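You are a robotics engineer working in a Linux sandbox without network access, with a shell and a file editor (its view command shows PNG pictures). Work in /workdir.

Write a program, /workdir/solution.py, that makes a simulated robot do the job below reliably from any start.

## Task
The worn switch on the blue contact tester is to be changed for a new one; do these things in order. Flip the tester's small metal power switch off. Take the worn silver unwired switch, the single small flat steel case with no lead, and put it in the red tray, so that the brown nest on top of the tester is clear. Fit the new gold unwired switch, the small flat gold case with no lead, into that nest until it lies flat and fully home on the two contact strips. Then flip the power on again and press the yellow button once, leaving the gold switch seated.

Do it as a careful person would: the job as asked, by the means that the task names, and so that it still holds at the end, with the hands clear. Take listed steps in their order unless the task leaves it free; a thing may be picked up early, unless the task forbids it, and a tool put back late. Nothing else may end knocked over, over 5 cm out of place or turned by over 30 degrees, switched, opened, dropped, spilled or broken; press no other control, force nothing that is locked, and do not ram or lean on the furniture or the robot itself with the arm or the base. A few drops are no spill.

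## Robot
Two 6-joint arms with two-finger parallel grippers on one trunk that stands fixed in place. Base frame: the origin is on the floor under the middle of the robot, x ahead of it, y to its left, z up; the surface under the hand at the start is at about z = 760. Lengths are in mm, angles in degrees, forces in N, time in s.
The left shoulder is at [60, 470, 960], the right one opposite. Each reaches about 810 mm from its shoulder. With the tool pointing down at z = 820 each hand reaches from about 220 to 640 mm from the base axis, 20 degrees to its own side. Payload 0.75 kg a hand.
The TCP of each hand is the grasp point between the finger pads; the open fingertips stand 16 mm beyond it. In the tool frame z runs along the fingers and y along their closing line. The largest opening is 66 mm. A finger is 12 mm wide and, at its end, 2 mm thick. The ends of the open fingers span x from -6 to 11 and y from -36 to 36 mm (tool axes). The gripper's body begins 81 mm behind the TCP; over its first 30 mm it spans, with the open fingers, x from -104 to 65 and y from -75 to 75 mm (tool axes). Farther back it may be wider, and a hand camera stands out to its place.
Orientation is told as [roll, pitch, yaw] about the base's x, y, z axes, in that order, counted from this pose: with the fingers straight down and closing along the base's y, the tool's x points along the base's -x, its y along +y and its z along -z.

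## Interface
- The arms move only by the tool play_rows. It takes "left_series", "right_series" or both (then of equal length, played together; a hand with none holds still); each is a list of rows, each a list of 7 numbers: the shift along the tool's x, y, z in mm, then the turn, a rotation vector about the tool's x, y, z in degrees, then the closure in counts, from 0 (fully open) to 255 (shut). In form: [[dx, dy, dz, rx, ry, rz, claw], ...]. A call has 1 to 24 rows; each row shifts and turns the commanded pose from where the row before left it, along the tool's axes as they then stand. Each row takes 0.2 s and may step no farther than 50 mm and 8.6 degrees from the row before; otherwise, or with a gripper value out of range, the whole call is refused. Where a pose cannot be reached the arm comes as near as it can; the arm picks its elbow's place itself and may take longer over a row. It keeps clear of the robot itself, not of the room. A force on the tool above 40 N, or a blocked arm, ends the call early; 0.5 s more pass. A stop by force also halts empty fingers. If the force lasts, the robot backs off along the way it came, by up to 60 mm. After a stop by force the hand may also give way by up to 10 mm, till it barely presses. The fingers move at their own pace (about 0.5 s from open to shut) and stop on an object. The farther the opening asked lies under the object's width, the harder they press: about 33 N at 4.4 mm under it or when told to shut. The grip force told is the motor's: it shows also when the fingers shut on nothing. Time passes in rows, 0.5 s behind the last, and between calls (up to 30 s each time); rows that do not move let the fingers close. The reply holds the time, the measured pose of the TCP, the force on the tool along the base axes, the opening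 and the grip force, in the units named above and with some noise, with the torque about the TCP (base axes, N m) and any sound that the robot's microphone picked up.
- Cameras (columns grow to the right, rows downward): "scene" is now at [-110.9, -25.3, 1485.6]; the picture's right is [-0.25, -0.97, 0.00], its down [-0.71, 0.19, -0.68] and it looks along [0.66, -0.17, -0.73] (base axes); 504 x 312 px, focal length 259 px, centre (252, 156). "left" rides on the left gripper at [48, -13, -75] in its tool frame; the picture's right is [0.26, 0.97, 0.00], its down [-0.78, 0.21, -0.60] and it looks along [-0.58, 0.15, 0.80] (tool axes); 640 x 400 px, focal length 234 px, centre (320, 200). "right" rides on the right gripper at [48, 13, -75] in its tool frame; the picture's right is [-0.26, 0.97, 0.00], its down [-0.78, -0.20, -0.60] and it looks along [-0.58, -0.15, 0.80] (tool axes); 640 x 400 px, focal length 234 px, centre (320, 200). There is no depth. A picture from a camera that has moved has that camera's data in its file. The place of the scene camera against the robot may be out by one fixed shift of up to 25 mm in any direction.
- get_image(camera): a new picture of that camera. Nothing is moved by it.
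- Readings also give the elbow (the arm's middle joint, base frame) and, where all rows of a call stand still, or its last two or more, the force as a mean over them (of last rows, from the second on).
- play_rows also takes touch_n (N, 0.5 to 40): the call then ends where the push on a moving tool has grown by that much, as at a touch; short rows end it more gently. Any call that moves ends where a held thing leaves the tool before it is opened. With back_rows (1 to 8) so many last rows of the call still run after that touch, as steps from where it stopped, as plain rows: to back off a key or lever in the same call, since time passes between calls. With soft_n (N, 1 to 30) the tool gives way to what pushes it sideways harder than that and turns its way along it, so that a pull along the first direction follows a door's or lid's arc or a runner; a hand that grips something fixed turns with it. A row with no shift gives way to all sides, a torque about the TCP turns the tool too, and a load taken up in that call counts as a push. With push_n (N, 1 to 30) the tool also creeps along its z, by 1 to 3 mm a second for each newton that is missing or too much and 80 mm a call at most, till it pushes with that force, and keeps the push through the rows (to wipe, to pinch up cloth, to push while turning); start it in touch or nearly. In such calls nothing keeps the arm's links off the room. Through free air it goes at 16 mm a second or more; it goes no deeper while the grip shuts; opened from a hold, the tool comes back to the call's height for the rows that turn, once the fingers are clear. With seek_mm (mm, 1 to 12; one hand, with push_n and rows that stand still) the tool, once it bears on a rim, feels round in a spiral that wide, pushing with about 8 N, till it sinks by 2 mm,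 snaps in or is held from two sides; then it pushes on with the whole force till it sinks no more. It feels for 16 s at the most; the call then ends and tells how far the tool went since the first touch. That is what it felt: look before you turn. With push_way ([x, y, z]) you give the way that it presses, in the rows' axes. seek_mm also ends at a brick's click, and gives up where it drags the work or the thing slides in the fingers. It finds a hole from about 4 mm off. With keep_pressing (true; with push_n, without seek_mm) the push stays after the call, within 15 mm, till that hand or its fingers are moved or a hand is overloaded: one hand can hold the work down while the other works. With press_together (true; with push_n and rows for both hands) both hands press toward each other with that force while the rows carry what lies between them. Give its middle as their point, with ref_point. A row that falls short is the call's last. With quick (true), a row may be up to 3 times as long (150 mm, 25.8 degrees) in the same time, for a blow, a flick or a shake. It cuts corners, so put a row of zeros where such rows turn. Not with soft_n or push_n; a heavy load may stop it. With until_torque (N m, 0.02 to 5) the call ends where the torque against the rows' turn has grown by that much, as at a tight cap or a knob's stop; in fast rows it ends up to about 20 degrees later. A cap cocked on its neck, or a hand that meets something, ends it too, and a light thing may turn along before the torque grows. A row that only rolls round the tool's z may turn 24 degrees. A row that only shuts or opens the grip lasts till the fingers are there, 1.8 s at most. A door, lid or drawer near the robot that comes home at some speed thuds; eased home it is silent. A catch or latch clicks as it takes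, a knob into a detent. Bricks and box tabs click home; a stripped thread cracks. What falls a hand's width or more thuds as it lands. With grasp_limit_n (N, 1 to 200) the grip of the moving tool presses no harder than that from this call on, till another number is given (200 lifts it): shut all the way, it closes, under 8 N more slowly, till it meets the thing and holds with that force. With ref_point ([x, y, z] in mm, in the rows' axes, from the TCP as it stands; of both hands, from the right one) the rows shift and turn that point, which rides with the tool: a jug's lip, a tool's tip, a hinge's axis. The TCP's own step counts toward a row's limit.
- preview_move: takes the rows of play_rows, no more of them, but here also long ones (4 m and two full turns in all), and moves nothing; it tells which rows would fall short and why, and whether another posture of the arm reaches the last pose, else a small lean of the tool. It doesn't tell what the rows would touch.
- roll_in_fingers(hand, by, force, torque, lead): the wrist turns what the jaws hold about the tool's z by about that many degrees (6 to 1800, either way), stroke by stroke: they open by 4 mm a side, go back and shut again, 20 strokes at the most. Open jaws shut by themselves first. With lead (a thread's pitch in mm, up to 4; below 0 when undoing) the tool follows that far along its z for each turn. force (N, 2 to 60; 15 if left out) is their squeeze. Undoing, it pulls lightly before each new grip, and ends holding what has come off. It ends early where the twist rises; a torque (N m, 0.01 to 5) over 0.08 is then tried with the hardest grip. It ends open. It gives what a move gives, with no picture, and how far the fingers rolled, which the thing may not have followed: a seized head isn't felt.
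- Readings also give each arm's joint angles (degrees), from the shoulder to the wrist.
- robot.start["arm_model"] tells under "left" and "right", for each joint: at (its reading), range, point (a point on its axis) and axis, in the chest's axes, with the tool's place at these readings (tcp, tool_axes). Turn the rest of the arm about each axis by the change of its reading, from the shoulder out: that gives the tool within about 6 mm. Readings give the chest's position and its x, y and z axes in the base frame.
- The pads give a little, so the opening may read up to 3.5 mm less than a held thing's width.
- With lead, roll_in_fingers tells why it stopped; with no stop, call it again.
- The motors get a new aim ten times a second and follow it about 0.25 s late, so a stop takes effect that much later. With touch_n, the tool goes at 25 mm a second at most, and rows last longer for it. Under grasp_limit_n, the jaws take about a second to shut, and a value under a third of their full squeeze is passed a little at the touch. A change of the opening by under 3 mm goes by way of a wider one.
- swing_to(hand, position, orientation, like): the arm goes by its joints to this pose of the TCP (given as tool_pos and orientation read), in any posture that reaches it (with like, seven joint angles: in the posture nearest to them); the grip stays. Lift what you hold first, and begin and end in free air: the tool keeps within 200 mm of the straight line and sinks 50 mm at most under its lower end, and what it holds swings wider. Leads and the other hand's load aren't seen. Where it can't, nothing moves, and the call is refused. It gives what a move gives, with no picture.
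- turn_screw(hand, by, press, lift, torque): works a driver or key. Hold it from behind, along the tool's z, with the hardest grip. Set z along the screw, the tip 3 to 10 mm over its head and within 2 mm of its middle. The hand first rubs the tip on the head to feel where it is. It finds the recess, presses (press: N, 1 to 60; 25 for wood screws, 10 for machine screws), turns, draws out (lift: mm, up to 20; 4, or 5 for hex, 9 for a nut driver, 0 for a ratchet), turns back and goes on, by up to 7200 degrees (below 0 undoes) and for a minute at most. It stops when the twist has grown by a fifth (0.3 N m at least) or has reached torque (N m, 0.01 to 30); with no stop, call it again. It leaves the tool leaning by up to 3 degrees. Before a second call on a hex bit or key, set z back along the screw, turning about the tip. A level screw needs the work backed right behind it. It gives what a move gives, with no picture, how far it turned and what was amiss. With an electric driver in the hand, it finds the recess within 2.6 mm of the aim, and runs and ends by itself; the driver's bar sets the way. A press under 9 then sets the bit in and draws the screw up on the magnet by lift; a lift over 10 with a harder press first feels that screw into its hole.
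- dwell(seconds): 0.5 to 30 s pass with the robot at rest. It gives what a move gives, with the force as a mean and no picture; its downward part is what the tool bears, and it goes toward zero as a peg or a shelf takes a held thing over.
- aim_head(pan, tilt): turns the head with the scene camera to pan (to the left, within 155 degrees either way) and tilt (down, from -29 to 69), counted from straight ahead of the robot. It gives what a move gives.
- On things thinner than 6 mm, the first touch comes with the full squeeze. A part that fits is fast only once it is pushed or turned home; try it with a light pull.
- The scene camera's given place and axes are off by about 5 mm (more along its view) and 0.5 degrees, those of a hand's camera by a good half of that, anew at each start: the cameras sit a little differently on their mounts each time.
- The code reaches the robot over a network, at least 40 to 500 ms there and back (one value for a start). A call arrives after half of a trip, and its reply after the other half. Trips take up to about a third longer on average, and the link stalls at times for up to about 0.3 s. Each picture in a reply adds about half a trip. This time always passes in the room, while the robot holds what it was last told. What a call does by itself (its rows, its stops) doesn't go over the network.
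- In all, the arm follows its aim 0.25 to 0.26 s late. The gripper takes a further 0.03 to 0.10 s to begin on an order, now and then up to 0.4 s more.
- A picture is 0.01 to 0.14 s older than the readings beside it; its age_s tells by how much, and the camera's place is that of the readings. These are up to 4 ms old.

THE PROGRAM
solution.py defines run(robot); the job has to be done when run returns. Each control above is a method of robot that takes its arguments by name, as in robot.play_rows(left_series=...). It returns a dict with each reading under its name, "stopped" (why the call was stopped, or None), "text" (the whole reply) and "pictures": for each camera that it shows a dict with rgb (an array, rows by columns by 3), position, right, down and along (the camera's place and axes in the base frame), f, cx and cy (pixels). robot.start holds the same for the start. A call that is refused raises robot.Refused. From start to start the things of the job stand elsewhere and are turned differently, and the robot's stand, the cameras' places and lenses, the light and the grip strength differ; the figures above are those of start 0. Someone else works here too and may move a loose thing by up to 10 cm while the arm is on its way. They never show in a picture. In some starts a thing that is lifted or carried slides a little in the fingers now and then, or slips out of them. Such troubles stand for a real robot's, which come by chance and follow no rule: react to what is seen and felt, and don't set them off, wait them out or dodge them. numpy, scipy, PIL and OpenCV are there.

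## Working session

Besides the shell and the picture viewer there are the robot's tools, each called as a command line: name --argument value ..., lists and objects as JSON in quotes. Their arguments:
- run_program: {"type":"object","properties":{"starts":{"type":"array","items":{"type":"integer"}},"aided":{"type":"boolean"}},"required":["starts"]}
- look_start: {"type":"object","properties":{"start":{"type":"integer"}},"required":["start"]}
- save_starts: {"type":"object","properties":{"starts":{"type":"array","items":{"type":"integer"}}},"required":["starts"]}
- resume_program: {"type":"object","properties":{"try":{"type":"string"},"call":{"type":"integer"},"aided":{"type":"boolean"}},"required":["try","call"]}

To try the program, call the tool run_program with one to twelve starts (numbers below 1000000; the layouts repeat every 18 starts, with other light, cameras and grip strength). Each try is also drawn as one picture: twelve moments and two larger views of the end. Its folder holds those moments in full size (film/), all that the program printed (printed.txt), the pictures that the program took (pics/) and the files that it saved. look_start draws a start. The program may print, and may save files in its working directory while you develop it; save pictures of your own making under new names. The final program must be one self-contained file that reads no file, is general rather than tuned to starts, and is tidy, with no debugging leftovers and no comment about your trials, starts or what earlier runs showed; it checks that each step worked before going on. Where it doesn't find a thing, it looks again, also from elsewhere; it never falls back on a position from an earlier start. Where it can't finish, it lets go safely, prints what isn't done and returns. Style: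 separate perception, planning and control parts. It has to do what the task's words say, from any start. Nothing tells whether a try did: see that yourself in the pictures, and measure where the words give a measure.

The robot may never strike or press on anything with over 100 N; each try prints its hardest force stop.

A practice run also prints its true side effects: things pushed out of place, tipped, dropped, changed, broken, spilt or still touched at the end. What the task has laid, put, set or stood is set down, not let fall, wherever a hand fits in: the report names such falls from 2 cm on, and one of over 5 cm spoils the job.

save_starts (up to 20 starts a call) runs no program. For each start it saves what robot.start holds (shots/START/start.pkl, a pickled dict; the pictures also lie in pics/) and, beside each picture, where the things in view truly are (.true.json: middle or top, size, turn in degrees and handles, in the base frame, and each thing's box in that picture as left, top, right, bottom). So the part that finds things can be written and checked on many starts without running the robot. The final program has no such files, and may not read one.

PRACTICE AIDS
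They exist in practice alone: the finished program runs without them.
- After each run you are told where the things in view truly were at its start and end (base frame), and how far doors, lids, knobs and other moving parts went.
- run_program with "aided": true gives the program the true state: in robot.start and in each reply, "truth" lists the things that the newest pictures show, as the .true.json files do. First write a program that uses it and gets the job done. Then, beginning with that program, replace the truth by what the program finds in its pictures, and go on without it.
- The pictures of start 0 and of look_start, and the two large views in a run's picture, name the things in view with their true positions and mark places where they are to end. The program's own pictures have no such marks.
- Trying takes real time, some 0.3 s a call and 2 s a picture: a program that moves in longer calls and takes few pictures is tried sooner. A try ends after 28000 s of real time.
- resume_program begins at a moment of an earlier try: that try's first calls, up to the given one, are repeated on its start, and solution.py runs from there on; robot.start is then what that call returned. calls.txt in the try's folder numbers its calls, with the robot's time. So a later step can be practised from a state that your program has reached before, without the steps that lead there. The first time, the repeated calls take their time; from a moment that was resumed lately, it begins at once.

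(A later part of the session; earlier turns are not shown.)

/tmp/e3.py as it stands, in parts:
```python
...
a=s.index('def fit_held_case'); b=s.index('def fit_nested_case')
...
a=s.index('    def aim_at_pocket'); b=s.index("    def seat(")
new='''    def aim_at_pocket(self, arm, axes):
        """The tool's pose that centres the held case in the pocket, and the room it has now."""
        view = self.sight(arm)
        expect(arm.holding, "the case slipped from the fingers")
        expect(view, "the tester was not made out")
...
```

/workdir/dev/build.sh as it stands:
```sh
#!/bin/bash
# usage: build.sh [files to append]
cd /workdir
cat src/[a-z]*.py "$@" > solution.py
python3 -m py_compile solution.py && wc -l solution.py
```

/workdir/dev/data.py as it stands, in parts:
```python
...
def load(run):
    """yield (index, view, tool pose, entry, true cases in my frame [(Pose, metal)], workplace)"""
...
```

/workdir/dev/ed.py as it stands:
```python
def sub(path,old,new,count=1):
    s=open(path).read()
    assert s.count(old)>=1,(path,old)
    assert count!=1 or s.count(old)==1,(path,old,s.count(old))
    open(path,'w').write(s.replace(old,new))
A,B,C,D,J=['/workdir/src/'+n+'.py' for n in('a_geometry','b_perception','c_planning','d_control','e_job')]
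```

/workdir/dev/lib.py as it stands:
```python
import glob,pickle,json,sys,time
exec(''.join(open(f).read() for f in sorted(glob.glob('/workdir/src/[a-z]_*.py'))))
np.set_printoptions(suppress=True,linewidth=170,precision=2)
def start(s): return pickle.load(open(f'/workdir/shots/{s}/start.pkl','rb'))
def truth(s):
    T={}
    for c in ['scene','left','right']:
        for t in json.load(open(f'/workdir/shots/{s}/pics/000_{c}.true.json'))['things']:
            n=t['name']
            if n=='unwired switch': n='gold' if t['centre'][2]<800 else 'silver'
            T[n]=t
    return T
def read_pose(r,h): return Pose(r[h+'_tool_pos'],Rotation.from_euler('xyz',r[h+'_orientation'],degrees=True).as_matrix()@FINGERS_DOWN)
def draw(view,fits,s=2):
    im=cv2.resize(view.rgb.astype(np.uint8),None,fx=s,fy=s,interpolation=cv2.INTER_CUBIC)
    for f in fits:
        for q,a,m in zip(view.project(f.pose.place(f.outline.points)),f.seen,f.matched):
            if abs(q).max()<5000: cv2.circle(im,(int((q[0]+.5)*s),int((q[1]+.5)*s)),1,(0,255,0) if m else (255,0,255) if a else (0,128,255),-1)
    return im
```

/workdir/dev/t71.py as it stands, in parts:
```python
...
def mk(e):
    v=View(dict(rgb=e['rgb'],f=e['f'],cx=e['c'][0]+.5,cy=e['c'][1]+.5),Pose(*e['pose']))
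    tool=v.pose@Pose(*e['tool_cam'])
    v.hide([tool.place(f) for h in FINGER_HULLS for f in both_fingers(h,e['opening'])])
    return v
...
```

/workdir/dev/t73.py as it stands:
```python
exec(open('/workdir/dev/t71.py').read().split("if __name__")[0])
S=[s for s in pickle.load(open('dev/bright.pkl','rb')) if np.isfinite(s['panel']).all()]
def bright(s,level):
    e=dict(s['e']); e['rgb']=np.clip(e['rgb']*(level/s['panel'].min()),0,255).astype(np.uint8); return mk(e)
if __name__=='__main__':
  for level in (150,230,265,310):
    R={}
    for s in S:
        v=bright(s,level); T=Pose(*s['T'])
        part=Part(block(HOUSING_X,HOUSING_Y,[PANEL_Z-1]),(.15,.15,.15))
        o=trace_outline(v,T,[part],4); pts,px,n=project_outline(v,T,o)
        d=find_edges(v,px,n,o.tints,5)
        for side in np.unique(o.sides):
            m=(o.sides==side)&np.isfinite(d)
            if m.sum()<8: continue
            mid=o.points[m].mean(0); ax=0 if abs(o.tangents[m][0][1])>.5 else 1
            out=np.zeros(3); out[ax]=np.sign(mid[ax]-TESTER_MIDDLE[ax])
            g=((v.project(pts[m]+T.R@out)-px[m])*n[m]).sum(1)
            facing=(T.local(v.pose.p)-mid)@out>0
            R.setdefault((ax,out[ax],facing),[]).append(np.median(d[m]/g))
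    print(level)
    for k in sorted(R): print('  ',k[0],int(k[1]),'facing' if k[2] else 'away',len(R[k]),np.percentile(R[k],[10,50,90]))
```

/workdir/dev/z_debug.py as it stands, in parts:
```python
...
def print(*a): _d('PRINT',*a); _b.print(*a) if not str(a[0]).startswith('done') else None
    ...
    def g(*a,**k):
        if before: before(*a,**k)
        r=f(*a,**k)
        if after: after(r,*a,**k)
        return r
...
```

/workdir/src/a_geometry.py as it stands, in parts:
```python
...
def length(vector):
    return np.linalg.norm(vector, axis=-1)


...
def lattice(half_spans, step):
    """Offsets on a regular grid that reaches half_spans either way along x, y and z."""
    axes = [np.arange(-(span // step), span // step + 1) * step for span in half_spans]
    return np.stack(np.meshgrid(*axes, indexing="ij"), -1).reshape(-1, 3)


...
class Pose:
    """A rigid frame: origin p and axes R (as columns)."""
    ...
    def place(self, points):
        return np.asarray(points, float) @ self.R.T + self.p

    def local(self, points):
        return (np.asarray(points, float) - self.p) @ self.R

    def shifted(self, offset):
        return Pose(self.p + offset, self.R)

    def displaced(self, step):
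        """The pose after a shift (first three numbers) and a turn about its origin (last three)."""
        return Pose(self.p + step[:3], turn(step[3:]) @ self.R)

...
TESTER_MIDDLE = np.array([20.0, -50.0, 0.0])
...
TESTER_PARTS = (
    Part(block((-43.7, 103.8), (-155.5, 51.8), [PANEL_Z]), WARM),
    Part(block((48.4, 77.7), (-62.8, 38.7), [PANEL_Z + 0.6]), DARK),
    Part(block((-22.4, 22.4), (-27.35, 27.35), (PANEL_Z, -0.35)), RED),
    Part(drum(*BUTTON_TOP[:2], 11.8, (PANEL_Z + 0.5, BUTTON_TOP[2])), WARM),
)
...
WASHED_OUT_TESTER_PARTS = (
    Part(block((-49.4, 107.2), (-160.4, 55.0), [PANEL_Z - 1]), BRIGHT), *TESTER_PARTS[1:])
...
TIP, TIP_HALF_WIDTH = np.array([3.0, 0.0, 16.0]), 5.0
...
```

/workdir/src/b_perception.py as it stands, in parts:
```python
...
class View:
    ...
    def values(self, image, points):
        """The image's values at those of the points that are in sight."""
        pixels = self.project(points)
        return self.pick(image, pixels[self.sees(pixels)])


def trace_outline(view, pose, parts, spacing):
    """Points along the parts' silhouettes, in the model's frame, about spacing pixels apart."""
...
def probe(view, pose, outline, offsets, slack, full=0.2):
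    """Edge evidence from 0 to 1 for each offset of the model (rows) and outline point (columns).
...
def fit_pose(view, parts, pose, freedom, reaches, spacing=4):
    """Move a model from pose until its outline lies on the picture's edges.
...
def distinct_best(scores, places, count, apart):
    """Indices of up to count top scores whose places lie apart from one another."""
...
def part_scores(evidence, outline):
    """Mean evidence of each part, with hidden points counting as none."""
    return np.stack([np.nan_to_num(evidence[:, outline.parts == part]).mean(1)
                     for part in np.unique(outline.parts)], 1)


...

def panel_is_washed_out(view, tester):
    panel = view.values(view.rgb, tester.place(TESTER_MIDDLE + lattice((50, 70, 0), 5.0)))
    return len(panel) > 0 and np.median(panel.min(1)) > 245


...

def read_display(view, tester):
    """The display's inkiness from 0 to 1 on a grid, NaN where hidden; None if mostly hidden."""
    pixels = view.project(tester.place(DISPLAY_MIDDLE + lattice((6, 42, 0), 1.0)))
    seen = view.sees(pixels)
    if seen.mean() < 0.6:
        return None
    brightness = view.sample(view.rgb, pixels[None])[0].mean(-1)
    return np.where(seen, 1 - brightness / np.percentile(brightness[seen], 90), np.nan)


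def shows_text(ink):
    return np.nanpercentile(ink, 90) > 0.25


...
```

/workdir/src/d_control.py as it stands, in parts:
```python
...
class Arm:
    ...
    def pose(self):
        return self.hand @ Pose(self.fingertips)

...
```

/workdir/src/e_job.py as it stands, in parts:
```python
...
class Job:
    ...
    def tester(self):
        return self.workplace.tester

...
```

```bash
cd /workdir; grep -v '   move\|  grip' runs/042_start99/trace.txt | cut -c1-190; cat runs/0[34]*/trace.txt | grep '  ink' | awk '{print $2}' | sort -n | uniq -c | awk '{printf "%s:%s ",$2,$1}'; echo; cat runs/0[34]*/trace.txt | grep '  corr ' | awk '{printf "%.2f\n", $2}' | sort -n | uniq -c | awk '{printf "%s:%s ",$2,$1}'
```

```text
  tray [ 332.2 -184.5  760. ] y18.0 t0.0
  fingers left [ 1.1  3.4 -1. ] mount err [ 0.3  0.  -0.6]
 look#0 l tip[410.6  67.3 957. ] h0 l19 w66.0
  correct [ 3.8  2.1 -3.1] [-0.9  1.6 -0. ] doubt 45
PRINT done: find the tester
  fingers left [ 1.1  3.4 -0.9] mount err [ 0.2 -0.1 -0.1]
 look#1 l tip[-95.1 -75.7 119.8] h-0 l20 w66.0
  correct [ 0.4 -0.3 -0.1] [0.2 0.  0.1] doubt 7
  fingers left [ 1.1  3.4 -0.9] mount err [ 0.5  0.1 -0.2]
 look#2 l tip[-51.1 -66.6  71.8] h0 l20 w66.0
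  correct [-0.4  2.   1.3] [-0.4  0.1 -0.2] doubt 7
FLIP_LEVER
  fingers left [ 1.1  3.4 -0.9] mount err [ 0.2 -0.1  0.1]
 look#3 l tip[   1.4 -136.7   21.6] h-59 l24 w66.0
  correct [-4.3  0.8  1. ] [-0.2 -0.2 -0.1] doubt 13
 look#4 l tip[   2.3 -134.9    4.9] h-59 l25 w36.0
  correct [-0.   0.   0.1] [-0.1 -0.   0.1] doubt 7
  SOUND [('heard', 'click')]
 look#5 l tip[-24.9 -30.3  74.9] h0 l20 w66.0
  correct [ 0.   0.3 -0.7] [-0.1  0.1 -0. ] doubt 6
  ink 0.01 seen 1.00
PRINT done: switch the power off
  leads [[0.0, 0.0]]
LOCATE silver
 look#6 l tip[-46.3 -14.7  78.5] h0 l11 w66.0
  correct [-0.6 -0.3 -0. ] [-0.  -0.2  0.1] doubt 6
  cases 760 | [ 41.1   4.3 -72. ] y90.5 t0.0 q1.47 None crowded
  cases 832 | [-7.  11.6  0. ] y11.6 t0.0 q1.95 glare crowded | [-22.4 124.2   0. ] y65.7 t0.0 q1.88 gold crowded
  cases 823 | [-0.7 14.5 -9.2] y11.3 t0.0 q1.95 glare crowded
FOUND [-7.  11.6  0. ] y11.6 t0.0 q1.95 glare
PLAN 17 ('left', -78, 8, 'skew', 0) handover
PICK
 look#7 l tip[-8.9 10.  38.2] h-78 l9 w48.0
  correct [ 0.1 -0.9 -0.1] [0.3 0.3 0.1] doubt 8
  cases 832 | [-7.2 10.4  0. ] y12.0 t0.0 q1.73 glare 
  cases 823 | [-3.9  5.6 -9.2] y12.4 t0.0 q1.65 glare crowded
 look#8 l tip[-8.2 13.2 11. ] h-78 l8 w48.0
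  correct [-0.1  1.   0.9] [-0.1  0.4 -0.1] doubt 6
LAY_ASIDE
  touch 0.17074145093704374
LET_GO
  leads [[-170.0, -135.0]]
LOCATE silver
 look#9 l tip[-247.4 -157.3   43.6] h0 l10 w65.8
  cases 760 | [-171.8 -134.9  -72. ] y87.5 t0.0 q1.78 silver  | [-180.  -255.2  -72. ] y17.9 t0.0 q1.52 None 
  odd [-179.8 -133.8  -62. ] y78.2 t0.0
 look#10 l tip[-192.1 -158.4   44.4] h-0 l10 w65.8
  cases 760 | [-171.1 -134.8  -72. ] y89.3 t0.0 q2.17 silver 
  odd [-174.6 -134.3  -62. ] y80.5 t0.0
FOUND [-171.1 -134.8  -72. ] y89.3 t0.0 q2.17 silver
PLAN 7 ('right', 0, 0, 'skew', 0) direct
  fingers right [-1.6  0.2  2.5] mount err [ 0.9 -0.1 -0.4]
 look#11 r tip[-126.  -106.6  114. ] h30 l30 w66.0
  correct [-3.4 13.1  3.4] [-1.  -3.6  4.8] doubt 45
  fingers right [-1.6  0.2  2.5] mount err [ 0.9 -0.2 -0.2]
 look#12 r tip[-73.1 -86.7  69.4] h30 l29 w66.0
  correct [-0.3 -0.7  1.3] [ 0.1  0.1 -0. ] doubt 8
PICK
 look#13 r tip[-170.4 -134.9  -48.2] h0 l1 w48.0
  cases 760 | [-171.4 -135.6  -72. ] y88.9 t0.0 q1.84 silver 
 look#14 r tip[-171.7 -135.7  -59.4] h-0 l0 w48.0
  cases 760 | [-171.3 -135.5  -72. ] y88.9 t0.0 q1.88 silver 
  touch 0.05554059669839262
  correct z 1.4
LAY_IN_TRAY
 look#15 r tip[-193.5 -319.8   47.6] h30 l2 w22.8
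  tray [-187.  -308.7  -72. ] y17.3 t0.0
  touch 0.09977767890711675
LET_GO
  leads [[-185.0, -306.0]]
LOCATE silver
  fingers right [-1.6  0.2  2.6] mount err [ 0.2 -0.1 -0.6]
 look#16 r tip[-234.6 -293.9   42.5] h-0 l0 w65.8
  tray [-183.2 -305.1  -72. ] y17.3 t0.0
  cases 763 | [-184.4 -309.4  -69. ] y119.7 t0.0 q1.94 silver 
  odd [-185.4 -309.3  -62. ] y120.2 t0.0
FOUND [-184.4 -309.4  -69. ] y119.7 t0.0 q1.94 silver
  fingers right [-1.6  0.2  2.7] mount err [ 0.2  0.1 -0.5]
 look#17 r tip[-234.9 -294.1   42.7] h-0 l0 w65.8
  tray [-180.  -303.8  -72. ] y17.3 t0.0
PRINT done: put the silver switch in the red tray
  leads [[-158.0, 79.0], [148.0, -359.0], [185.0, -416.0], [149.0, -266.0]]
LOCATE gold
 look#18 l tip[-207.3   59.7   42.7] h0 l0 w65.8
  cases 760 | [-148.8   77.9  -72. ] y105.2 t0.0 q2.19 gold  | [-127.5  134.2  -72. ] y-169.2 t0.0 q1.70 gold crowded
  odd [-154.3   79.3  -62. ] y90.9 t0.0
FOUND [-148.8   77.9  -72. ] y105.2 t0.0 q2.19 gold
PLAN 67 ('left', 16, 8, 'skew', 0) direct
PICK
 look#19 l tip[-149.1   78.6  -41.9] h16 l8 w47.9
  cases 760 | [-147.3   78.4  -72. ] y105.5 t0.0 q2.14 gold 
 look#20 l tip[-148.3   79.5  -58.4] h16 l8 w47.9
  cases 760 | [-147.1   78.4  -72. ] y106.3 t0.0 q2.22 gold 
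  touch 0.0
  correct z -1.0
SEAT
 look#21 l tip[-0.9  1.1 25.6] h1 l7 w22.8
  correct [-1.2 -0.9  1. ] [ 0.  -0.3  0.1] doubt 5
  held [ 3.2  0.  20.2] -> [ 2.7  0.  20.2] [0. 0. 0.]  [-1.2  0.2 22.5] y90.1 t0.7 
 look#22 l tip[-1.6 -0.2 10.4] h1 l7 w22.8
  correct [ 0.   0.1 -0.6] [0.4 0.1 0.2] doubt 5
  held [ 2.7  0.  20.2] -> [ 3.   0.  20.2] [0. 0. 0.]  [-1.1  0.1  5.6] y90.2 t0.8 
  touch 0.10117410643954372
 look#23 l tip[-0.8 -0.2  1.8] h1 l8 w22.8
  correct [-0.1  0.1  0.4] [-0.5 -0.  -0.2] doubt 5
  held [ 3.   0.  20.2] -> [ 2.7  0.  20.2] [0. 0. 0.]  [-0.  -0.3 -1.9] y89.6 t1.8 
LET_GO
  leads [[-1.0, -0.0]]
LOCATE gold
 look#24 l tip[-48.3 -14.   71.3] h-0 l10 w65.8
  TRACK FAIL 4.615116181025293
  TRACK FAIL 30
 look#25 l tip[-48.3 -14.   71.4] h-0 l10 w65.8
  cases 832 | [-2.4 -1.   0. ] y89.0 t0.0 q2.05 gold crowded | [-24.2 123.    0. ] y65.9 t0.0 q1.78 gold crowded
  cases 823 | [ 4.9  1.5 -9.2] y89.2 t0.0 q1.97 gold crowded
FOUND [-1.  -0.6 -2. ] y89.0 t0.0 q2.05 gold
GOLD_IS_SEATED
 look#26 l tip[-30.8  -9.8  47. ] h-0 l10 w65.8
  correct [ 0.6 -0.  -0.3] [ 0.  -0.   0.1] doubt 5
 look#27 l tip[-27.3  15.3  45.6] h-45 l10 w65.8
  correct [-0.   0.1  0.1] [ 0.1 -0.2 -0. ] doubt 5
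 look#28 l tip[-26.4 -16.1  46. ] h15 l10 w65.8
  correct [-0.2  0.8 -0.2] [-0.3  0.  -0.1] doubt 5
  nested [ 0.  -0.5 -2. ] y90.0 t0.0 1.22
  nested [-3.  -0.5 -1.4] y90.0 t10.0 0.96
  nested [-1.  -2.5 -1. ] y82.0 t5.0 1.04
  nested [ 4.5 -0.5 -1.4] y90.0 t10.0 1.02
  nested [-0.5  2.5 -1. ] y94.0 t5.0 1.05
  seated room 0.16 
PRINT done: seat the gold switch in the nest
FLIP_LEVER
 look#29 l tip[  -5.9 -117.5   29.3] h-59 l30 w65.8
  correct [-0.  -0.7 -0. ] [ 0.1 -0.2  0. ] doubt 5
 look#30 l tip[  -6.3 -118.     5.1] h-59 l30 w35.9
  TRACK FAIL 5.001575705456313
  TRACK FAIL 30
  SOUND [('heard', 'click')]
 look#31 l tip[-22.7 -28.   69.8] h-0 l21 w65.8
  correct [ 0.4  1.2 -0.2] [-0.2  0.1 -0.1] doubt 4
  ink 0.36 seen 1.00
PRINT done: switch the power on
PRESS_BUTTON
 look#32 l tip[-23.9 -27.2  69.6] h0 l20 w65.8
  correct [-0.  -0.3  0.2] [0.  0.  0.1] doubt 4
  ink 0.35 seen 1.00
 look#33 l tip[ -3.3 -70.7  21.5] h-30 l20 w65.8
  correct [-0.7  0.1  0.3] [-0.1 -0.4 -0.1] doubt 4
  SOUND [('heard', 'click')]
 look#34 l tip[-24.7 -26.3  69.5] h0 l20 w65.7
  TRACK FAIL 4.282459722212659
  TRACK FAIL 30
 look#35 l tip[-42.8 -31.5  88.5] h0 l20 w65.7
  correct [ 1.1 -0.4 -0.2] [0.2 0.5 0.2] doubt 4
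  ink 0.27 seen 1.00
  corr -0.09109093486459059
PRINT done: press the yellow button
PEAK ['235960']
0.00:1 0.01:11 0.02:14 0.03:7 0.04:3 0.05:1 0.27:1 0.35:1 0.36:1 0.39:1 0.43:1 0.44:2 0.45:1 0.46:1 0.47:1 0.49:2 0.50:3 0.51:5 0.52:6 0.53:6 0.54:2 0.55:1 0.56:2 0.57:3 0.58:5 0.59:4 0.60:4 0.61:5 0.62:2 0.63:4 0.64:3 0.65:2 0.66:3 0.67:1 0.68:3 0.69:5 0.70:4 0.71:4 0.72:5 0.73:2 0.74:1 0.75:1 0.76:1 0.77:5 0.78:2 0.80:1 0.81:1 
-0.14:1 -0.13:2 -0.12:14 -0.11:9 -0.10:4 -0.09:4 -0.07:1 -0.06:1 
```

```bash
cd /workdir; cat > /tmp/t.py <<'E'
exec(open('/workdir/dev/t71.py').read().split("\nif __name__")[0])
d='runs/042_start99'; T=Pose(*pickle.load(open(d+'/tester.pkl','rb'))); L=pickle.load(open(d+'/log.pkl','rb'))
ims=[]
for i in (24,30,34,35,26,23):
    v=mk(L[i]); panel = v.values(v.rgb, T.place(TESTER_MIDDLE + lattice((50, 70, 0), 5.0)))
    print(i,np.median(panel,0),np.median(panel.min(1)),panel_is_washed_out(v,T))
    for k,model in enumerate((TESTER_PARTS,WASHED_OUT_TESTER_PARTS)):
        f=fit_pose(v,model,T,[3,3,3,.6,.6,.6],(7,4,2.5,2))
        print('   ',T.local(f.pose.p),np.bincount(f.outline.parts,f.matched),np.bincount(f.outline.parts,f.seen))
    ims.append(cv2.resize(draw(v,[f],2)[::-1,::-1][100:700,200:1100],None,fx=.8,fy=.8,interpolation=cv2.INTER_AREA))
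cv2.imwrite('dev/a.png',np.vstack([np.hstack(ims[i:i+2]) for i in (0,2,4)])[...,::-1])
E
python3 /tmp/t.py
```

```text
24 [254.  254.  243.5] 243.5 False
    [-0.83  0.37  0.26] [ 8. 60. 53.  8.] [148.  60.  58.  11.]
    [-1.11  0.04  0.39] [153.  60.  58.   9.] [156.  60.  58.  11.]
30 [255. 255. 244.] 244.0 False
    [ 0.37 -0.22 -0.22] [ 3. 30.  0. 47.] [71. 45.  0. 57.]
    [-0.07 -0.18 -0.33] [68. 34.  0. 49.] [72. 44.  0. 58.]
34 [255. 255. 243.] 243.0 False
    [0.07 0.17 0.58] [29. 63. 59. 13.] [151.  63.  68.  20.]
    [-0.01 -0.18  0.51] [147.  63.  59.  11.] [147.  63.  68.  20.]
35 [255. 255. 250.] 250.0 True
    [ 0.97  0.47 -1.1 ] [ 0. 58. 46. 14.] [151.  58.  58.  20.]
    [ 0.01  0.01 -0.03] [151.  58.  46.  14.] [149.  58.  58.  20.]
26 [255. 254. 251.] 251.0 True
    [ 0.93  0.17 -1.22] [ 0. 67. 68.  7.] [161.  67.  69.  13.]
    [-0.01  0.01  0.  ] [157.  67.  67.   8.] [154.  67.  69.  15.]
23 [254. 254. 248.] 248.0 True
    [-0.08  0.1   0.13] [23. 26. 60. 29.] [71. 25. 72. 46.]
    [-0.   -0.01  0.  ] [63. 26. 63. 28.] [65. 25. 72. 46.]
```

View /workdir/dev/a.png

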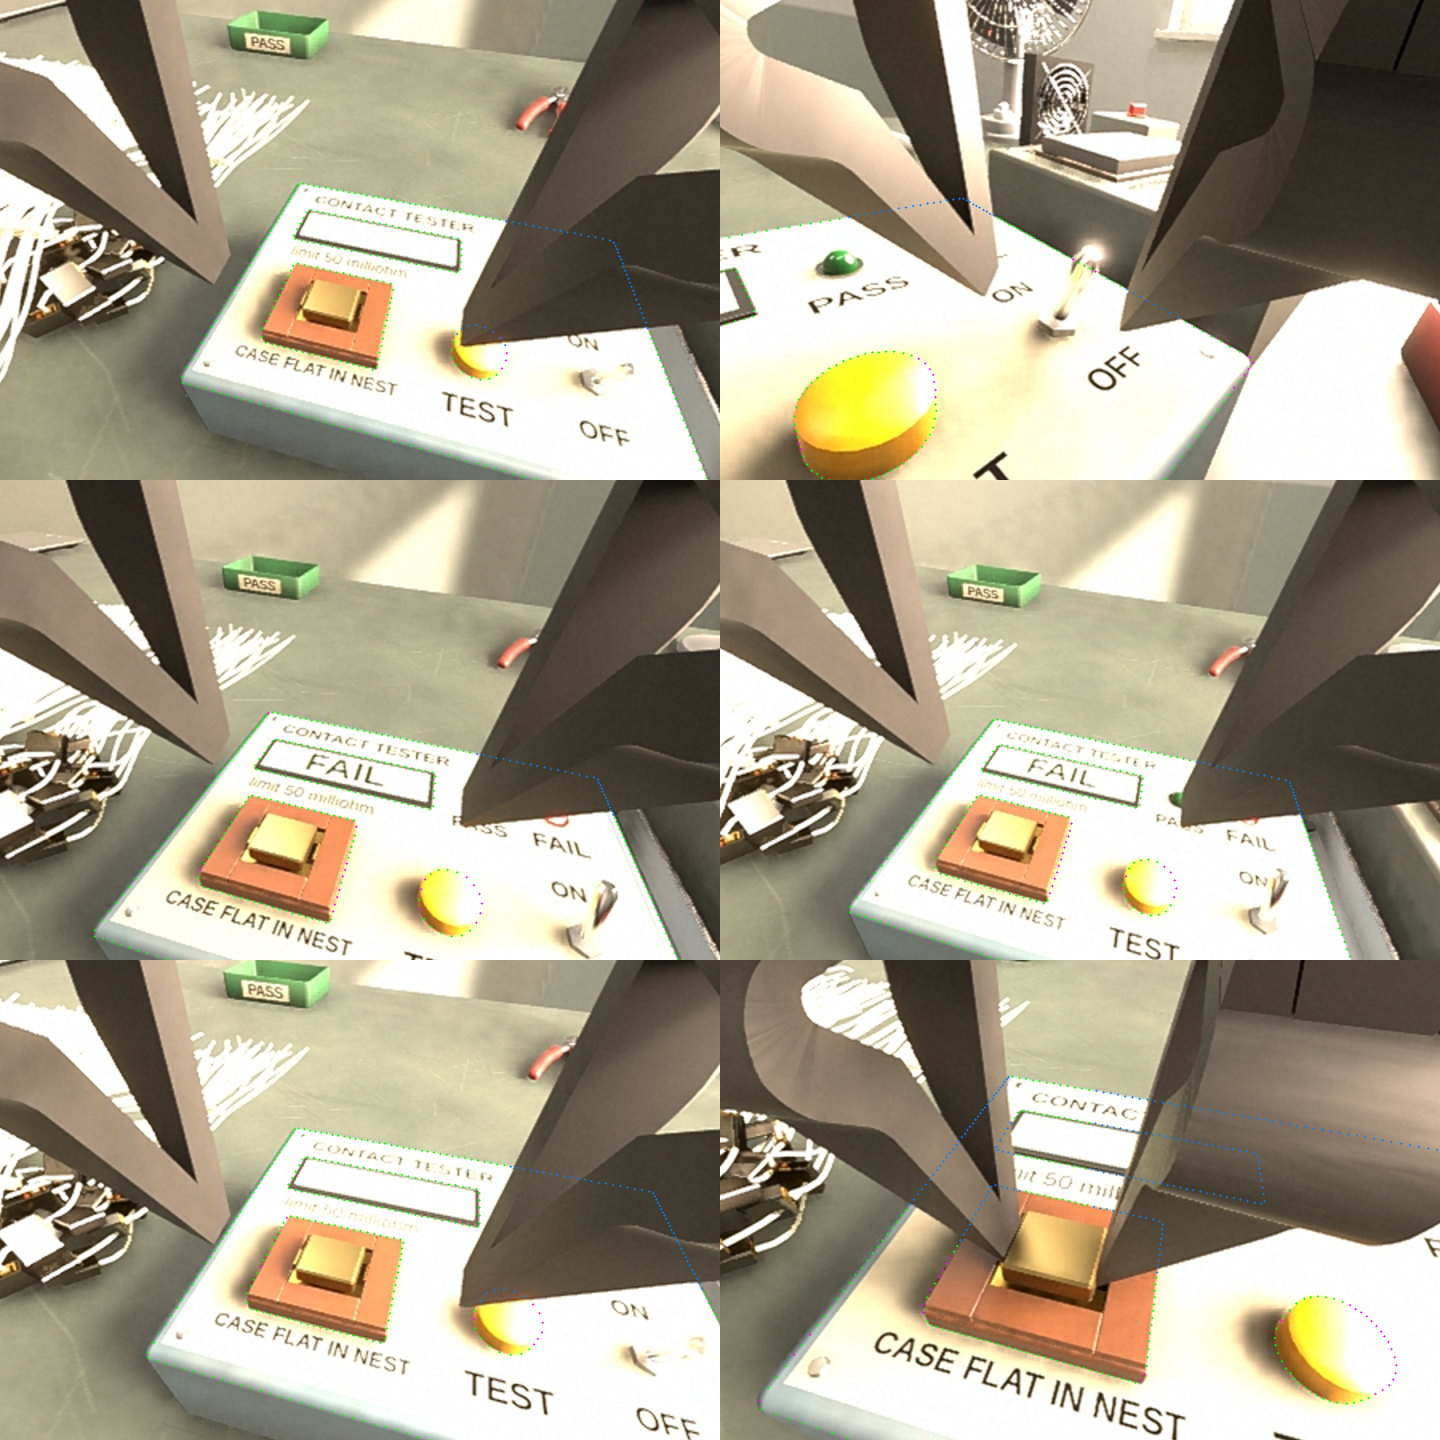

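```bash
cd /workdir; cat > /tmp/e.py <<'E'
exec(open('/workdir/dev/ed.py').read())
s=open(B).read()
i=s.index('def panel_is_washed_out'); j=s.index('def read_display')
s=s[:i]+'''def merit(fit):
    return fit.matched.sum() - 0.4 * fit.seen.sum()


def fit_tester(view, model, expected, doubt):
    """The best fit of a model of the tester within doubt (mm) of its expected pose."""
    def refine(pose, reaches):
        return fit_pose(view, model, pose, [doubt / 2] * 3 + [doubt / 8] * 3, reaches)

    step = max(2.5, doubt / 9)
    outline = trace_outline(view, expected, model, 9)
    offsets = lattice((doubt, doubt, doubt * 0.6), step)
    scores = part_scores(probe(view, expected, outline, offsets, step) - 0.3, outline).sum(1)
    fits = [refine(expected.shifted(offsets[index]), (10, 7, 4, 2.5, 2))
            for index in distinct_best(scores, offsets, 5, 2 * step)]
    fits += [refine(expected, (30, 22, 15, 10, 7, 4, 2.5, 2)[first:]) for first in (0, 4)]
    return refine(max(fits, key=merit).pose, (5, 3, 2, 2))


def track_tester(view, expected, doubt):
    """The tester's exact pose in a hand's view, within doubt (mm) of expected, or None."""
    best = fit_tester(view, TESTER_PARTS, expected, doubt)
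    panel = view.values(view.rgb, expected.place(TESTER_MIDDLE + lattice((50, 70, 0), 5.0)))
    if panel.size and np.median(panel) > 235 and best.matched.sum() < 0.8 * best.seen.sum():
        best = max(best, fit_tester(view, WASHED_OUT_TESTER_PARTS, expected, doubt), key=merit)
    sides = np.bincount(best.outline.sides, best.matched)
    parts = np.bincount(best.outline.parts, best.matched)
    sound = (best.matched.sum() >= max(40, 0.6 * best.seen.sum())
             and (sides >= 3).sum() >= 4 and (parts >= 6).sum() >= 2)
    return best.pose if sound else None


'''+s[j:]
s=s.replace('return np.nanpercentile(ink, 90) > 0.25','return np.nanpercentile(ink, 90) > 0.13')
open(B,'w').write(s)
E
python3 /tmp/e.py; cat > dev/t74.py <<'E'
exec(open("/workdir/dev/t73.py").read().split("\nif __name__")[0])
for level in (70,100,200,235,250,280,320):
    rng=np.random.default_rng(1); E=[]; fail=0
    for s in S[::2]:
        v=bright(s,level); T=Pose(*s['T']); tool=v.pose@Pose(*s['e']['tool_cam']); tip=tool.place(TIP)
        big=rng.random()<.3 and length(tip-T.p)>110
        ex=T.displaced(rng.normal(size=6)*([10,10,8,1.5,1.5,1.5] if big else [2,2,2,.5,.5,.5]))
        r=track_tester(v,ex,45 if big else 8) or track_tester(v,ex,30)
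        if r is None: fail+=1; continue
        E.append(np.r_[r.local(tip)-T.local(tip),length(tip-T.p)<60])
    E=np.array(E); near=E[E[:,3]>0,:3]; E=E[:,:3]; print(level,'fail',fail,'med',np.median(E,0),'p90',np.percentile(abs(E),90,0),'max',abs(E).max(0),'near',len(near),abs(near).max(0),flush=True)
d='runs/042_start99'; T=Pose(*pickle.load(open(d+'/tester.pkl','rb'))); L=pickle.load(open(d+'/log.pkl','rb'))
for i in (1,2,3,4,5,6,7,8,21,22,23,24,26,27,28,29,30,31,33,34):
    r=track_tester(mk(L[i]),T.shifted([2,-2,1]),6); print(i,r and T.local(r.p),end='; ')
E
python3 dev/t74.py
```

```text
70 fail 0 med [-0.    0.01 -0.  ] p90 [0.02 0.1  0.06] max [0.09 0.33 0.22] near 22 [0.04 0.13 0.11]
100 fail 0 med [-0.  0.  0.] p90 [0.02 0.06 0.04] max [0.05 0.23 0.15] near 22 [0.05 0.12 0.06]
200 fail 0 med [ 0.   -0.02 -0.  ] p90 [0.08 0.22 0.13] max [0.21 0.77 0.21] near 22 [0.08 0.35 0.14]
235 fail 0 med [ 0.09 -0.12 -0.01] p90 [0.48 0.8  0.92] max [1.6  2.08 1.33] near 22 [0.44 0.6  0.55]
250 fail 0 med [ 0.13 -0.24 -0.  ] p90 [1.05 0.77 1.04] max [1.69 2.4  2.97] near 22 [0.59 0.75 0.83]
280 fail 0 med [ 0.17 -0.26 -0.12] p90 [1.26 1.05 1.28] max [2.83 2.7  3.81] near 22 [0.63 1.58 1.16]
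320 fail 1 med [ 0.13 -0.22 -0.01] p90 [1.16 0.87 0.92] max [2.05 2.64 2.35] near 22 [1.19 1.77 1.05]
1 [-0.05  0.02  0.  ]; 2 [ 0.01 -0.03  0.  ]; 3 [-0.   -0.    0.01]; 4 [ 0.02  0.01 -0.01]; 5 [-0.01 -0.03  0.02]; 6 [-0.02 -0.03  0.03]; 7 [ 0.    0.01 -0.01]; 8 [ 0.   -0.01 -0.02]; 21 [-0.   -0.01  0.01]; 22 [ 0.12 -0.1  -0.19]; 23 [-0. -0.  0.]; 24 [-1.15 -0.01  0.45]; 26 [ 0.01  0.01 -0.01]; 27 [ 0.03 -0.02 -0.05]; 28 [-0.01 -0.03  0.02]; 29 [ 0.01  0.01 -0.02]; 30 [-0.06 -0.17 -0.36]; 31 [-0.01 -0.01  0.02]; 33 [ 0.18  0.33 -0.34]; 34 [ 0.01 -0.13  0.46]; 
```

save_starts --starts '[1000,1001,1002,1003,1004,1005,1006,1007,1008,1009,1010,1011,1012,1013,1014,1015,1016,1017,1018,1019]'

```text
shots/1000: start.pkl, pics/000_scene.true.json, pics/000_right.true.json, pics/000_left.true.json
shots/1001: start.pkl, pics/000_scene.true.json, pics/000_right.true.json, pics/000_left.true.json
shots/1002: start.pkl, pics/000_scene.true.json, pics/000_right.true.json, pics/000_left.true.json
shots/1003: start.pkl, pics/000_scene.true.json, pics/000_right.true.json, pics/000_left.true.json
shots/1004: start.pkl, pics/000_scene.true.json, pics/000_right.true.json, pics/000_left.true.json
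shots/1005: start.pkl, pics/000_scene.true.json, pics/000_right.true.json, pics/000_left.true.json
shots/1006: start.pkl, pics/000_scene.true.json, pics/000_right.true.json, pics/000_left.true.json
shots/1007: start.pkl, pics/000_scene.true.json, pics/000_right.true.json, pics/000_left.true.json
shots/1008: start.pkl, pics/000_scene.true.json, pics/000_right.true.json, pics/000_left.true.json
shots/1009: start.pkl, pics/000_scene.true.json, pics/000_right.true.json, pics/000_left.true.json
shots/1010: start.pkl, pics/000_scene.true.json, pics/000_right.true.json, pics/000_left.true.json
shots/1011: start.pkl, pics/000_scene.true.json, pics/000_right.true.json, pics/000_left.true.json
shots/1012: start.pkl, pics/000_scene.true.json, pics/000_right.true.json, pics/000_left.true.json
shots/1013: start.pkl, pics/000_scene.true.json, pics/000_right.true.json, pics/000_left.true.json
shots/1014: start.pkl, pics/000_scene.true.json, pics/000_right.true.json, pics/000_left.true.json
shots/1015: start.pkl, pics/000_scene.true.json, pics/000_right.true.json, pics/000_left.true.json
shots/1016: start.pkl, pics/000_scene.true.json, pics/000_right.true.json, pics/000_left.true.json
shots/1017: start.pkl, pics/000_scene.true.json, pics/000_right.true.json, pics/000_left.true.json
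shots/1018: start.pkl, pics/000_scene.true.json, pics/000_right.true.json, pics/000_left.true.json
shots/1019: start.pkl, pics/000_scene.true.json, pics/000_right.true.json, pics/000_left.true.json
```

```bash
df -h /workdir | tail -1
```

```text
/dev/vda        252G   11G   71G  14% /
```

```bash
cd /workdir; ls shots | tr '\n' ' '; grep -n "def fit_tester\|def track_tester\|> 0.13" src/b_perception.py; wc -l solution.py; dev/build.sh; python3 dev/lint.py
```

```text
0 1 10 1000 1001 1002 1003 1004 1005 1006 1007 1008 1009 1010 1011 1012 1013 1014 1015 1016 1017 1018 1019 11 12 13 14 15 16 17 2 3 4 5 6 7 8 9 268:def fit_tester(view, model, expected, doubt):
283:def track_tester(view, expected, doubt):
307:    return np.nanpercentile(ink, 90) > 0.13
1955 solution.py
1872 solution.py
```

save_starts --starts '[1020,1021,1022,1023,1024,1025,1026,1027,1028,1029,1030,1031,1032,1033,1034,1035,1036,1037,1038,1039]'

```text
shots/1020: start.pkl, pics/000_scene.true.json, pics/000_right.true.json, pics/000_left.true.json
shots/1021: start.pkl, pics/000_scene.true.json, pics/000_right.true.json, pics/000_left.true.json
shots/1022: start.pkl, pics/000_scene.true.json, pics/000_right.true.json, pics/000_left.true.json
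shots/1023: start.pkl, pics/000_scene.true.json, pics/000_right.true.json, pics/000_left.true.json
shots/1024: start.pkl, pics/000_scene.true.json, pics/000_right.true.json, pics/000_left.true.json
shots/1025: start.pkl, pics/000_scene.true.json, pics/000_right.true.json, pics/000_left.true.json
shots/1026: start.pkl, pics/000_scene.true.json, pics/000_right.true.json, pics/000_left.true.json
shots/1027: start.pkl, pics/000_scene.true.json, pics/000_right.true.json, pics/000_left.true.json
shots/1028: start.pkl, pics/000_scene.true.json, pics/000_right.true.json, pics/000_left.true.json
shots/1029: start.pkl, pics/000_scene.true.json, pics/000_right.true.json, pics/000_left.true.json
shots/1030: start.pkl, pics/000_scene.true.json, pics/000_right.true.json, pics/000_left.true.json
shots/1031: start.pkl, pics/000_scene.true.json, pics/000_right.true.json, pics/000_left.true.json
shots/1032: start.pkl, pics/000_scene.true.json, pics/000_right.true.json, pics/000_left.true.json
shots/1033: start.pkl, pics/000_scene.true.json, pics/000_right.true.json, pics/000_left.true.json
shots/1034: start.pkl, pics/000_scene.true.json, pics/000_right.true.json, pics/000_left.true.json
shots/1035: start.pkl, pics/000_scene.true.json, pics/000_right.true.json, pics/000_left.true.json
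shots/1036: start.pkl, pics/000_scene.true.json, pics/000_right.true.json, pics/000_left.true.json
shots/1037: start.pkl, pics/000_scene.true.json, pics/000_right.true.json, pics/000_left.true.json
shots/1038: start.pkl, pics/000_scene.true.json, pics/000_right.true.json, pics/000_left.true.json
shots/1039: start.pkl, pics/000_scene.true.json, pics/000_right.true.json, pics/000_left.true.json
```

save_starts --starts '[1040,1041,1042,1043,1044,1045,1046,1047,1048,1049,1050,1051,1052,1053,1054,1055,1056,1057,1058,1059]'

```text
shots/1040: start.pkl, pics/000_scene.true.json, pics/000_right.true.json, pics/000_left.true.json
shots/1041: start.pkl, pics/000_scene.true.json, pics/000_right.true.json, pics/000_left.true.json
shots/1042: start.pkl, pics/000_scene.true.json, pics/000_right.true.json, pics/000_left.true.json
shots/1043: start.pkl, pics/000_scene.true.json, pics/000_right.true.json, pics/000_left.true.json
shots/1044: start.pkl, pics/000_scene.true.json, pics/000_right.true.json, pics/000_left.true.json
shots/1045: start.pkl, pics/000_scene.true.json, pics/000_right.true.json, pics/000_left.true.json
shots/1046: start.pkl, pics/000_scene.true.json, pics/000_right.true.json, pics/000_left.true.json
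shots/1047: start.pkl, pics/000_scene.true.json, pics/000_right.true.json, pics/000_left.true.json
shots/1048: start.pkl, pics/000_scene.true.json, pics/000_right.true.json, pics/000_left.true.json
shots/1049: start.pkl, pics/000_scene.true.json, pics/000_right.true.json, pics/000_left.true.json
shots/1050: start.pkl, pics/000_scene.true.json, pics/000_right.true.json, pics/000_left.true.json
shots/1051: start.pkl, pics/000_scene.true.json, pics/000_right.true.json, pics/000_left.true.json
shots/1052: start.pkl, pics/000_scene.true.json, pics/000_right.true.json, pics/000_left.true.json
shots/1053: start.pkl, pics/000_scene.true.json, pics/000_right.true.json, pics/000_left.true.json
shots/1054: start.pkl, pics/000_scene.true.json, pics/000_right.true.json, pics/000_left.true.json
shots/1055: start.pkl, pics/000_scene.true.json, pics/000_right.true.json, pics/000_left.true.json
shots/1056: start.pkl, pics/000_scene.true.json, pics/000_right.true.json, pics/000_left.true.json
shots/1057: start.pkl, pics/000_scene.true.json, pics/000_right.true.json, pics/000_left.true.json
shots/1058: start.pkl, pics/000_scene.true.json, pics/000_right.true.json, pics/000_left.true.json
shots/1059: start.pkl, pics/000_scene.true.json, pics/000_right.true.json, pics/000_left.true.json
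```

save_starts --starts '[1060,1061,1062,1063,1064,1065,1066,1067,1068,1069,1070,1071,1072,1073,1074,1075,1076,1077,1078,1079]'

```text
shots/1060: start.pkl, pics/000_scene.true.json, pics/000_right.true.json, pics/000_left.true.json
shots/1061: start.pkl, pics/000_scene.true.json, pics/000_right.true.json, pics/000_left.true.json
shots/1062: start.pkl, pics/000_scene.true.json, pics/000_right.true.json, pics/000_left.true.json
shots/1063: start.pkl, pics/000_scene.true.json, pics/000_right.true.json, pics/000_left.true.json
shots/1064: start.pkl, pics/000_scene.true.json, pics/000_right.true.json, pics/000_left.true.json
shots/1065: start.pkl, pics/000_scene.true.json, pics/000_right.true.json, pics/000_left.true.json
shots/1066: start.pkl, pics/000_scene.true.json, pics/000_right.true.json, pics/000_left.true.json
shots/1067: start.pkl, pics/000_scene.true.json, pics/000_right.true.json, pics/000_left.true.json
shots/1068: start.pkl, pics/000_scene.true.json, pics/000_right.true.json, pics/000_left.true.json
shots/1069: start.pkl, pics/000_scene.true.json, pics/000_right.true.json, pics/000_left.true.json
shots/1070: start.pkl, pics/000_scene.true.json, pics/000_right.true.json, pics/000_left.true.json
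shots/1071: start.pkl, pics/000_scene.true.json, pics/000_right.true.json, pics/000_left.true.json
shots/1072: start.pkl, pics/000_scene.true.json, pics/000_right.true.json, pics/000_left.true.json
shots/1073: start.pkl, pics/000_scene.true.json, pics/000_right.true.json, pics/000_left.true.json
shots/1074: start.pkl, pics/000_scene.true.json, pics/000_right.true.json, pics/000_left.true.json
shots/1075: start.pkl, pics/000_scene.true.json, pics/000_right.true.json, pics/000_left.true.json
shots/1076: start.pkl, pics/000_scene.true.json, pics/000_right.true.json, pics/000_left.true.json
shots/1077: start.pkl, pics/000_scene.true.json, pics/000_right.true.json, pics/000_left.true.json
shots/1078: start.pkl, pics/000_scene.true.json, pics/000_right.true.json, pics/000_left.true.json
shots/1079: start.pkl, pics/000_scene.true.json, pics/000_right.true.json, pics/000_left.true.json
```

save_starts --starts '[1080,1081,1082,1083,1084,1085,1086,1087,1088,1089,1090,1091,1092,1093,1094,1095,1096,1097,1098,1099]'

```text
shots/1080: start.pkl, pics/000_scene.true.json, pics/000_right.true.json, pics/000_left.true.json
shots/1081: start.pkl, pics/000_scene.true.json, pics/000_right.true.json, pics/000_left.true.json
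shots/1082: start.pkl, pics/000_scene.true.json, pics/000_right.true.json, pics/000_left.true.json
shots/1083: start.pkl, pics/000_scene.true.json, pics/000_right.true.json, pics/000_left.true.json
shots/1084: start.pkl, pics/000_scene.true.json, pics/000_right.true.json, pics/000_left.true.json
shots/1085: start.pkl, pics/000_scene.true.json, pics/000_right.true.json, pics/000_left.true.json
shots/1086: start.pkl, pics/000_scene.true.json, pics/000_right.true.json, pics/000_left.true.json
shots/1087: start.pkl, pics/000_scene.true.json, pics/000_right.true.json, pics/000_left.true.json
shots/1088: start.pkl, pics/000_scene.true.json, pics/000_right.true.json, pics/000_left.true.json
shots/1089: start.pkl, pics/000_scene.true.json, pics/000_right.true.json, pics/000_left.true.json
shots/1090: start.pkl, pics/000_scene.true.json, pics/000_right.true.json, pics/000_left.true.json
shots/1091: start.pkl, pics/000_scene.true.json, pics/000_right.true.json, pics/000_left.true.json
shots/1092: start.pkl, pics/000_scene.true.json, pics/000_right.true.json, pics/000_left.true.json
shots/1093: start.pkl, pics/000_scene.true.json, pics/000_right.true.json, pics/000_left.true.json
shots/1094: start.pkl, pics/000_scene.true.json, pics/000_right.true.json, pics/000_left.true.json
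shots/1095: start.pkl, pics/000_scene.true.json, pics/000_right.true.json, pics/000_left.true.json
shots/1096: start.pkl, pics/000_scene.true.json, pics/000_right.true.json, pics/000_left.true.json
shots/1097: start.pkl, pics/000_scene.true.json, pics/000_right.true.json, pics/000_left.true.json
shots/1098: start.pkl, pics/000_scene.true.json, pics/000_right.true.json, pics/000_left.true.json
shots/1099: start.pkl, pics/000_scene.true.json, pics/000_right.true.json, pics/000_left.true.json
```

```bash
cd /workdir; cat > dev/t76.py <<'E'
import glob,cv2,numpy as np,re
np.set_printoptions(suppress=True,linewidth=170,precision=2)
F={}
for d in glob.glob('runs/*_start*/pics')+glob.glob('shots/*/pics'):
    s=int(re.search(r'(\d+)/pics',d).group(1))
    if s in F: continue
    f={}
    for c in('left','right','scene'):
        im=cv2.imread(f'{d}/000_{c}.png')
        if im is None: break
        im=im[...,::-1].astype(np.float32); g=im.mean(-1)
        ok=(g>25)&(im.max(-1)<240)
        l=np.log(im+1)
        hp=abs(g-cv2.GaussianBlur(g,(0,0),1))
        g1=np.hypot(*np.gradient(cv2.GaussianBlur(g,(0,0),.5))); g2=np.hypot(*np.gradient(cv2.GaussianBlur(g,(0,0),2)))
        e=g2>np.percentile(g2,97)
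        f[c]=[np.log(np.median(g)),np.median((l[...,0]-l[...,2])[ok]),np.median((l[...,1]-(l[...,0]+l[...,2])/2)[ok]),np.log(np.percentile(hp[ok]/g[ok],35)),np.log((g1[e]**2).mean()/(g2[e]**2).mean())]
    else: F[s]=f
S=np.array(sorted(F))
for c in('left','right','scene'):
    X=np.array([F[s][c] for s in S])
    for k in range(18): X[S%18==k]-=np.median(X[S%18==k],0)
    for j,n in enumerate(('bright','warm','green','grain','sharp')):
        o=np.argsort(X[:,j]); print(c,n,'low',[f'{S[i]}:{X[i,j]:.2f}' for i in o[:4]],'high',[f'{S[i]}:{X[i,j]:.2f}' for i in o[::-1][:4]])
print(len(S))
E
python3 dev/t76.py | tr -d "'"
```

```text
left bright low [0:-0.30, 97:-0.28, 1069:-0.22, 35:-0.21] high [99:0.68, 1024:0.31, 34:0.30, 1008:0.29]
left warm low [1062:-0.24, 40:-0.23, 8:-0.22, 86:-0.21] high [99:0.18, 1021:0.17, 55:0.16, 69:0.16]
left green low [28:-0.04, 66:-0.04, 1065:-0.03, 2:-0.03] high [7:0.04, 1096:0.04, 40:0.04, 1050:0.03]
left grain low [1093:-0.64, 49:-0.61, 85:-0.61, 1051:-0.57] high [26:0.91, 1014:0.86, 1065:0.85, 1:0.82]
left sharp low [37:-0.45, 36:-0.43, 1078:-0.43, 92:-0.43] high [1041:0.62, 94:0.49, 1073:0.45, 67:0.42]
right bright low [35:-0.52, 1018:-0.46, 26:-0.43, 29:-0.27] high [93:0.38, 9:0.32, 1004:0.29, 1039:0.25]
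right warm low [1062:-0.24, 83:-0.18, 95:-0.17, 93:-0.16] high [1084:0.24, 1089:0.16, 60:0.14, 1021:0.14]
right green low [1043:-0.07, 1089:-0.05, 1037:-0.05, 1087:-0.04] high [1003:0.04, 76:0.03, 48:0.03, 13:0.03]
right grain low [52:-0.85, 1043:-0.85, 71:-0.76, 93:-0.71] high [91:0.85, 18:0.69, 1001:0.65, 10:0.62]
right sharp low [81:-0.58, 1032:-0.49, 70:-0.48, 9:-0.46] high [1000:0.49, 92:0.39, 1012:0.38, 1051:0.38]
scene bright low [1009:-0.34, 22:-0.29, 97:-0.26, 72:-0.26] high [1086:0.30, 17:0.26, 1036:0.25, 1030:0.23]
scene warm low [1044:-0.24, 1082:-0.18, 1081:-0.18, 1062:-0.16] high [1019:0.18, 1072:0.15, 17:0.14, 1040:0.12]
scene green low [1072:-0.07, 49:-0.04, 1045:-0.04, 1074:-0.04] high [11:0.06, 1044:0.05, 1048:0.04, 1024:0.04]
scene grain low [1086:-0.79, 1017:-0.71, 17:-0.68, 1087:-0.63] high [1001:0.77, 1096:0.75, 46:0.74, 1085:0.73]
scene sharp low [19:-0.33, 1099:-0.31, 34:-0.30, 1063:-0.29] high [1048:0.37, 32:0.30, 63:0.28, 50:0.28]
200
```

```bash
cd /workdir; dev/build.sh dev/z_debug.py; cat dev/sum.sh
```

```text
1959 solution.py
#!/bin/bash
# one line per try: plan costs, retries, stops, seat room
for d in /workdir/runs/$1_start*; do
  t=$d/trace.txt
  echo "$(basename $d) plans $(grep '^PLAN ' $t | awk '{printf "%s%s ",$2,substr($NF,1,1)}') flips $(grep -c FLIP $t) grips $(grep -c 'grip 0' $t) looks $(grep -c 'look#' $t) stops $(grep -c STOP $t) trackfail $(grep -c 'TRACK FAIL' $t) room $(grep seated $t | sed -E 's/.*room (\S+).*/\1/' | tr '\n' ' ') clicks $(grep -c click $t) thud $(grep -c thud $t)"
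done
```

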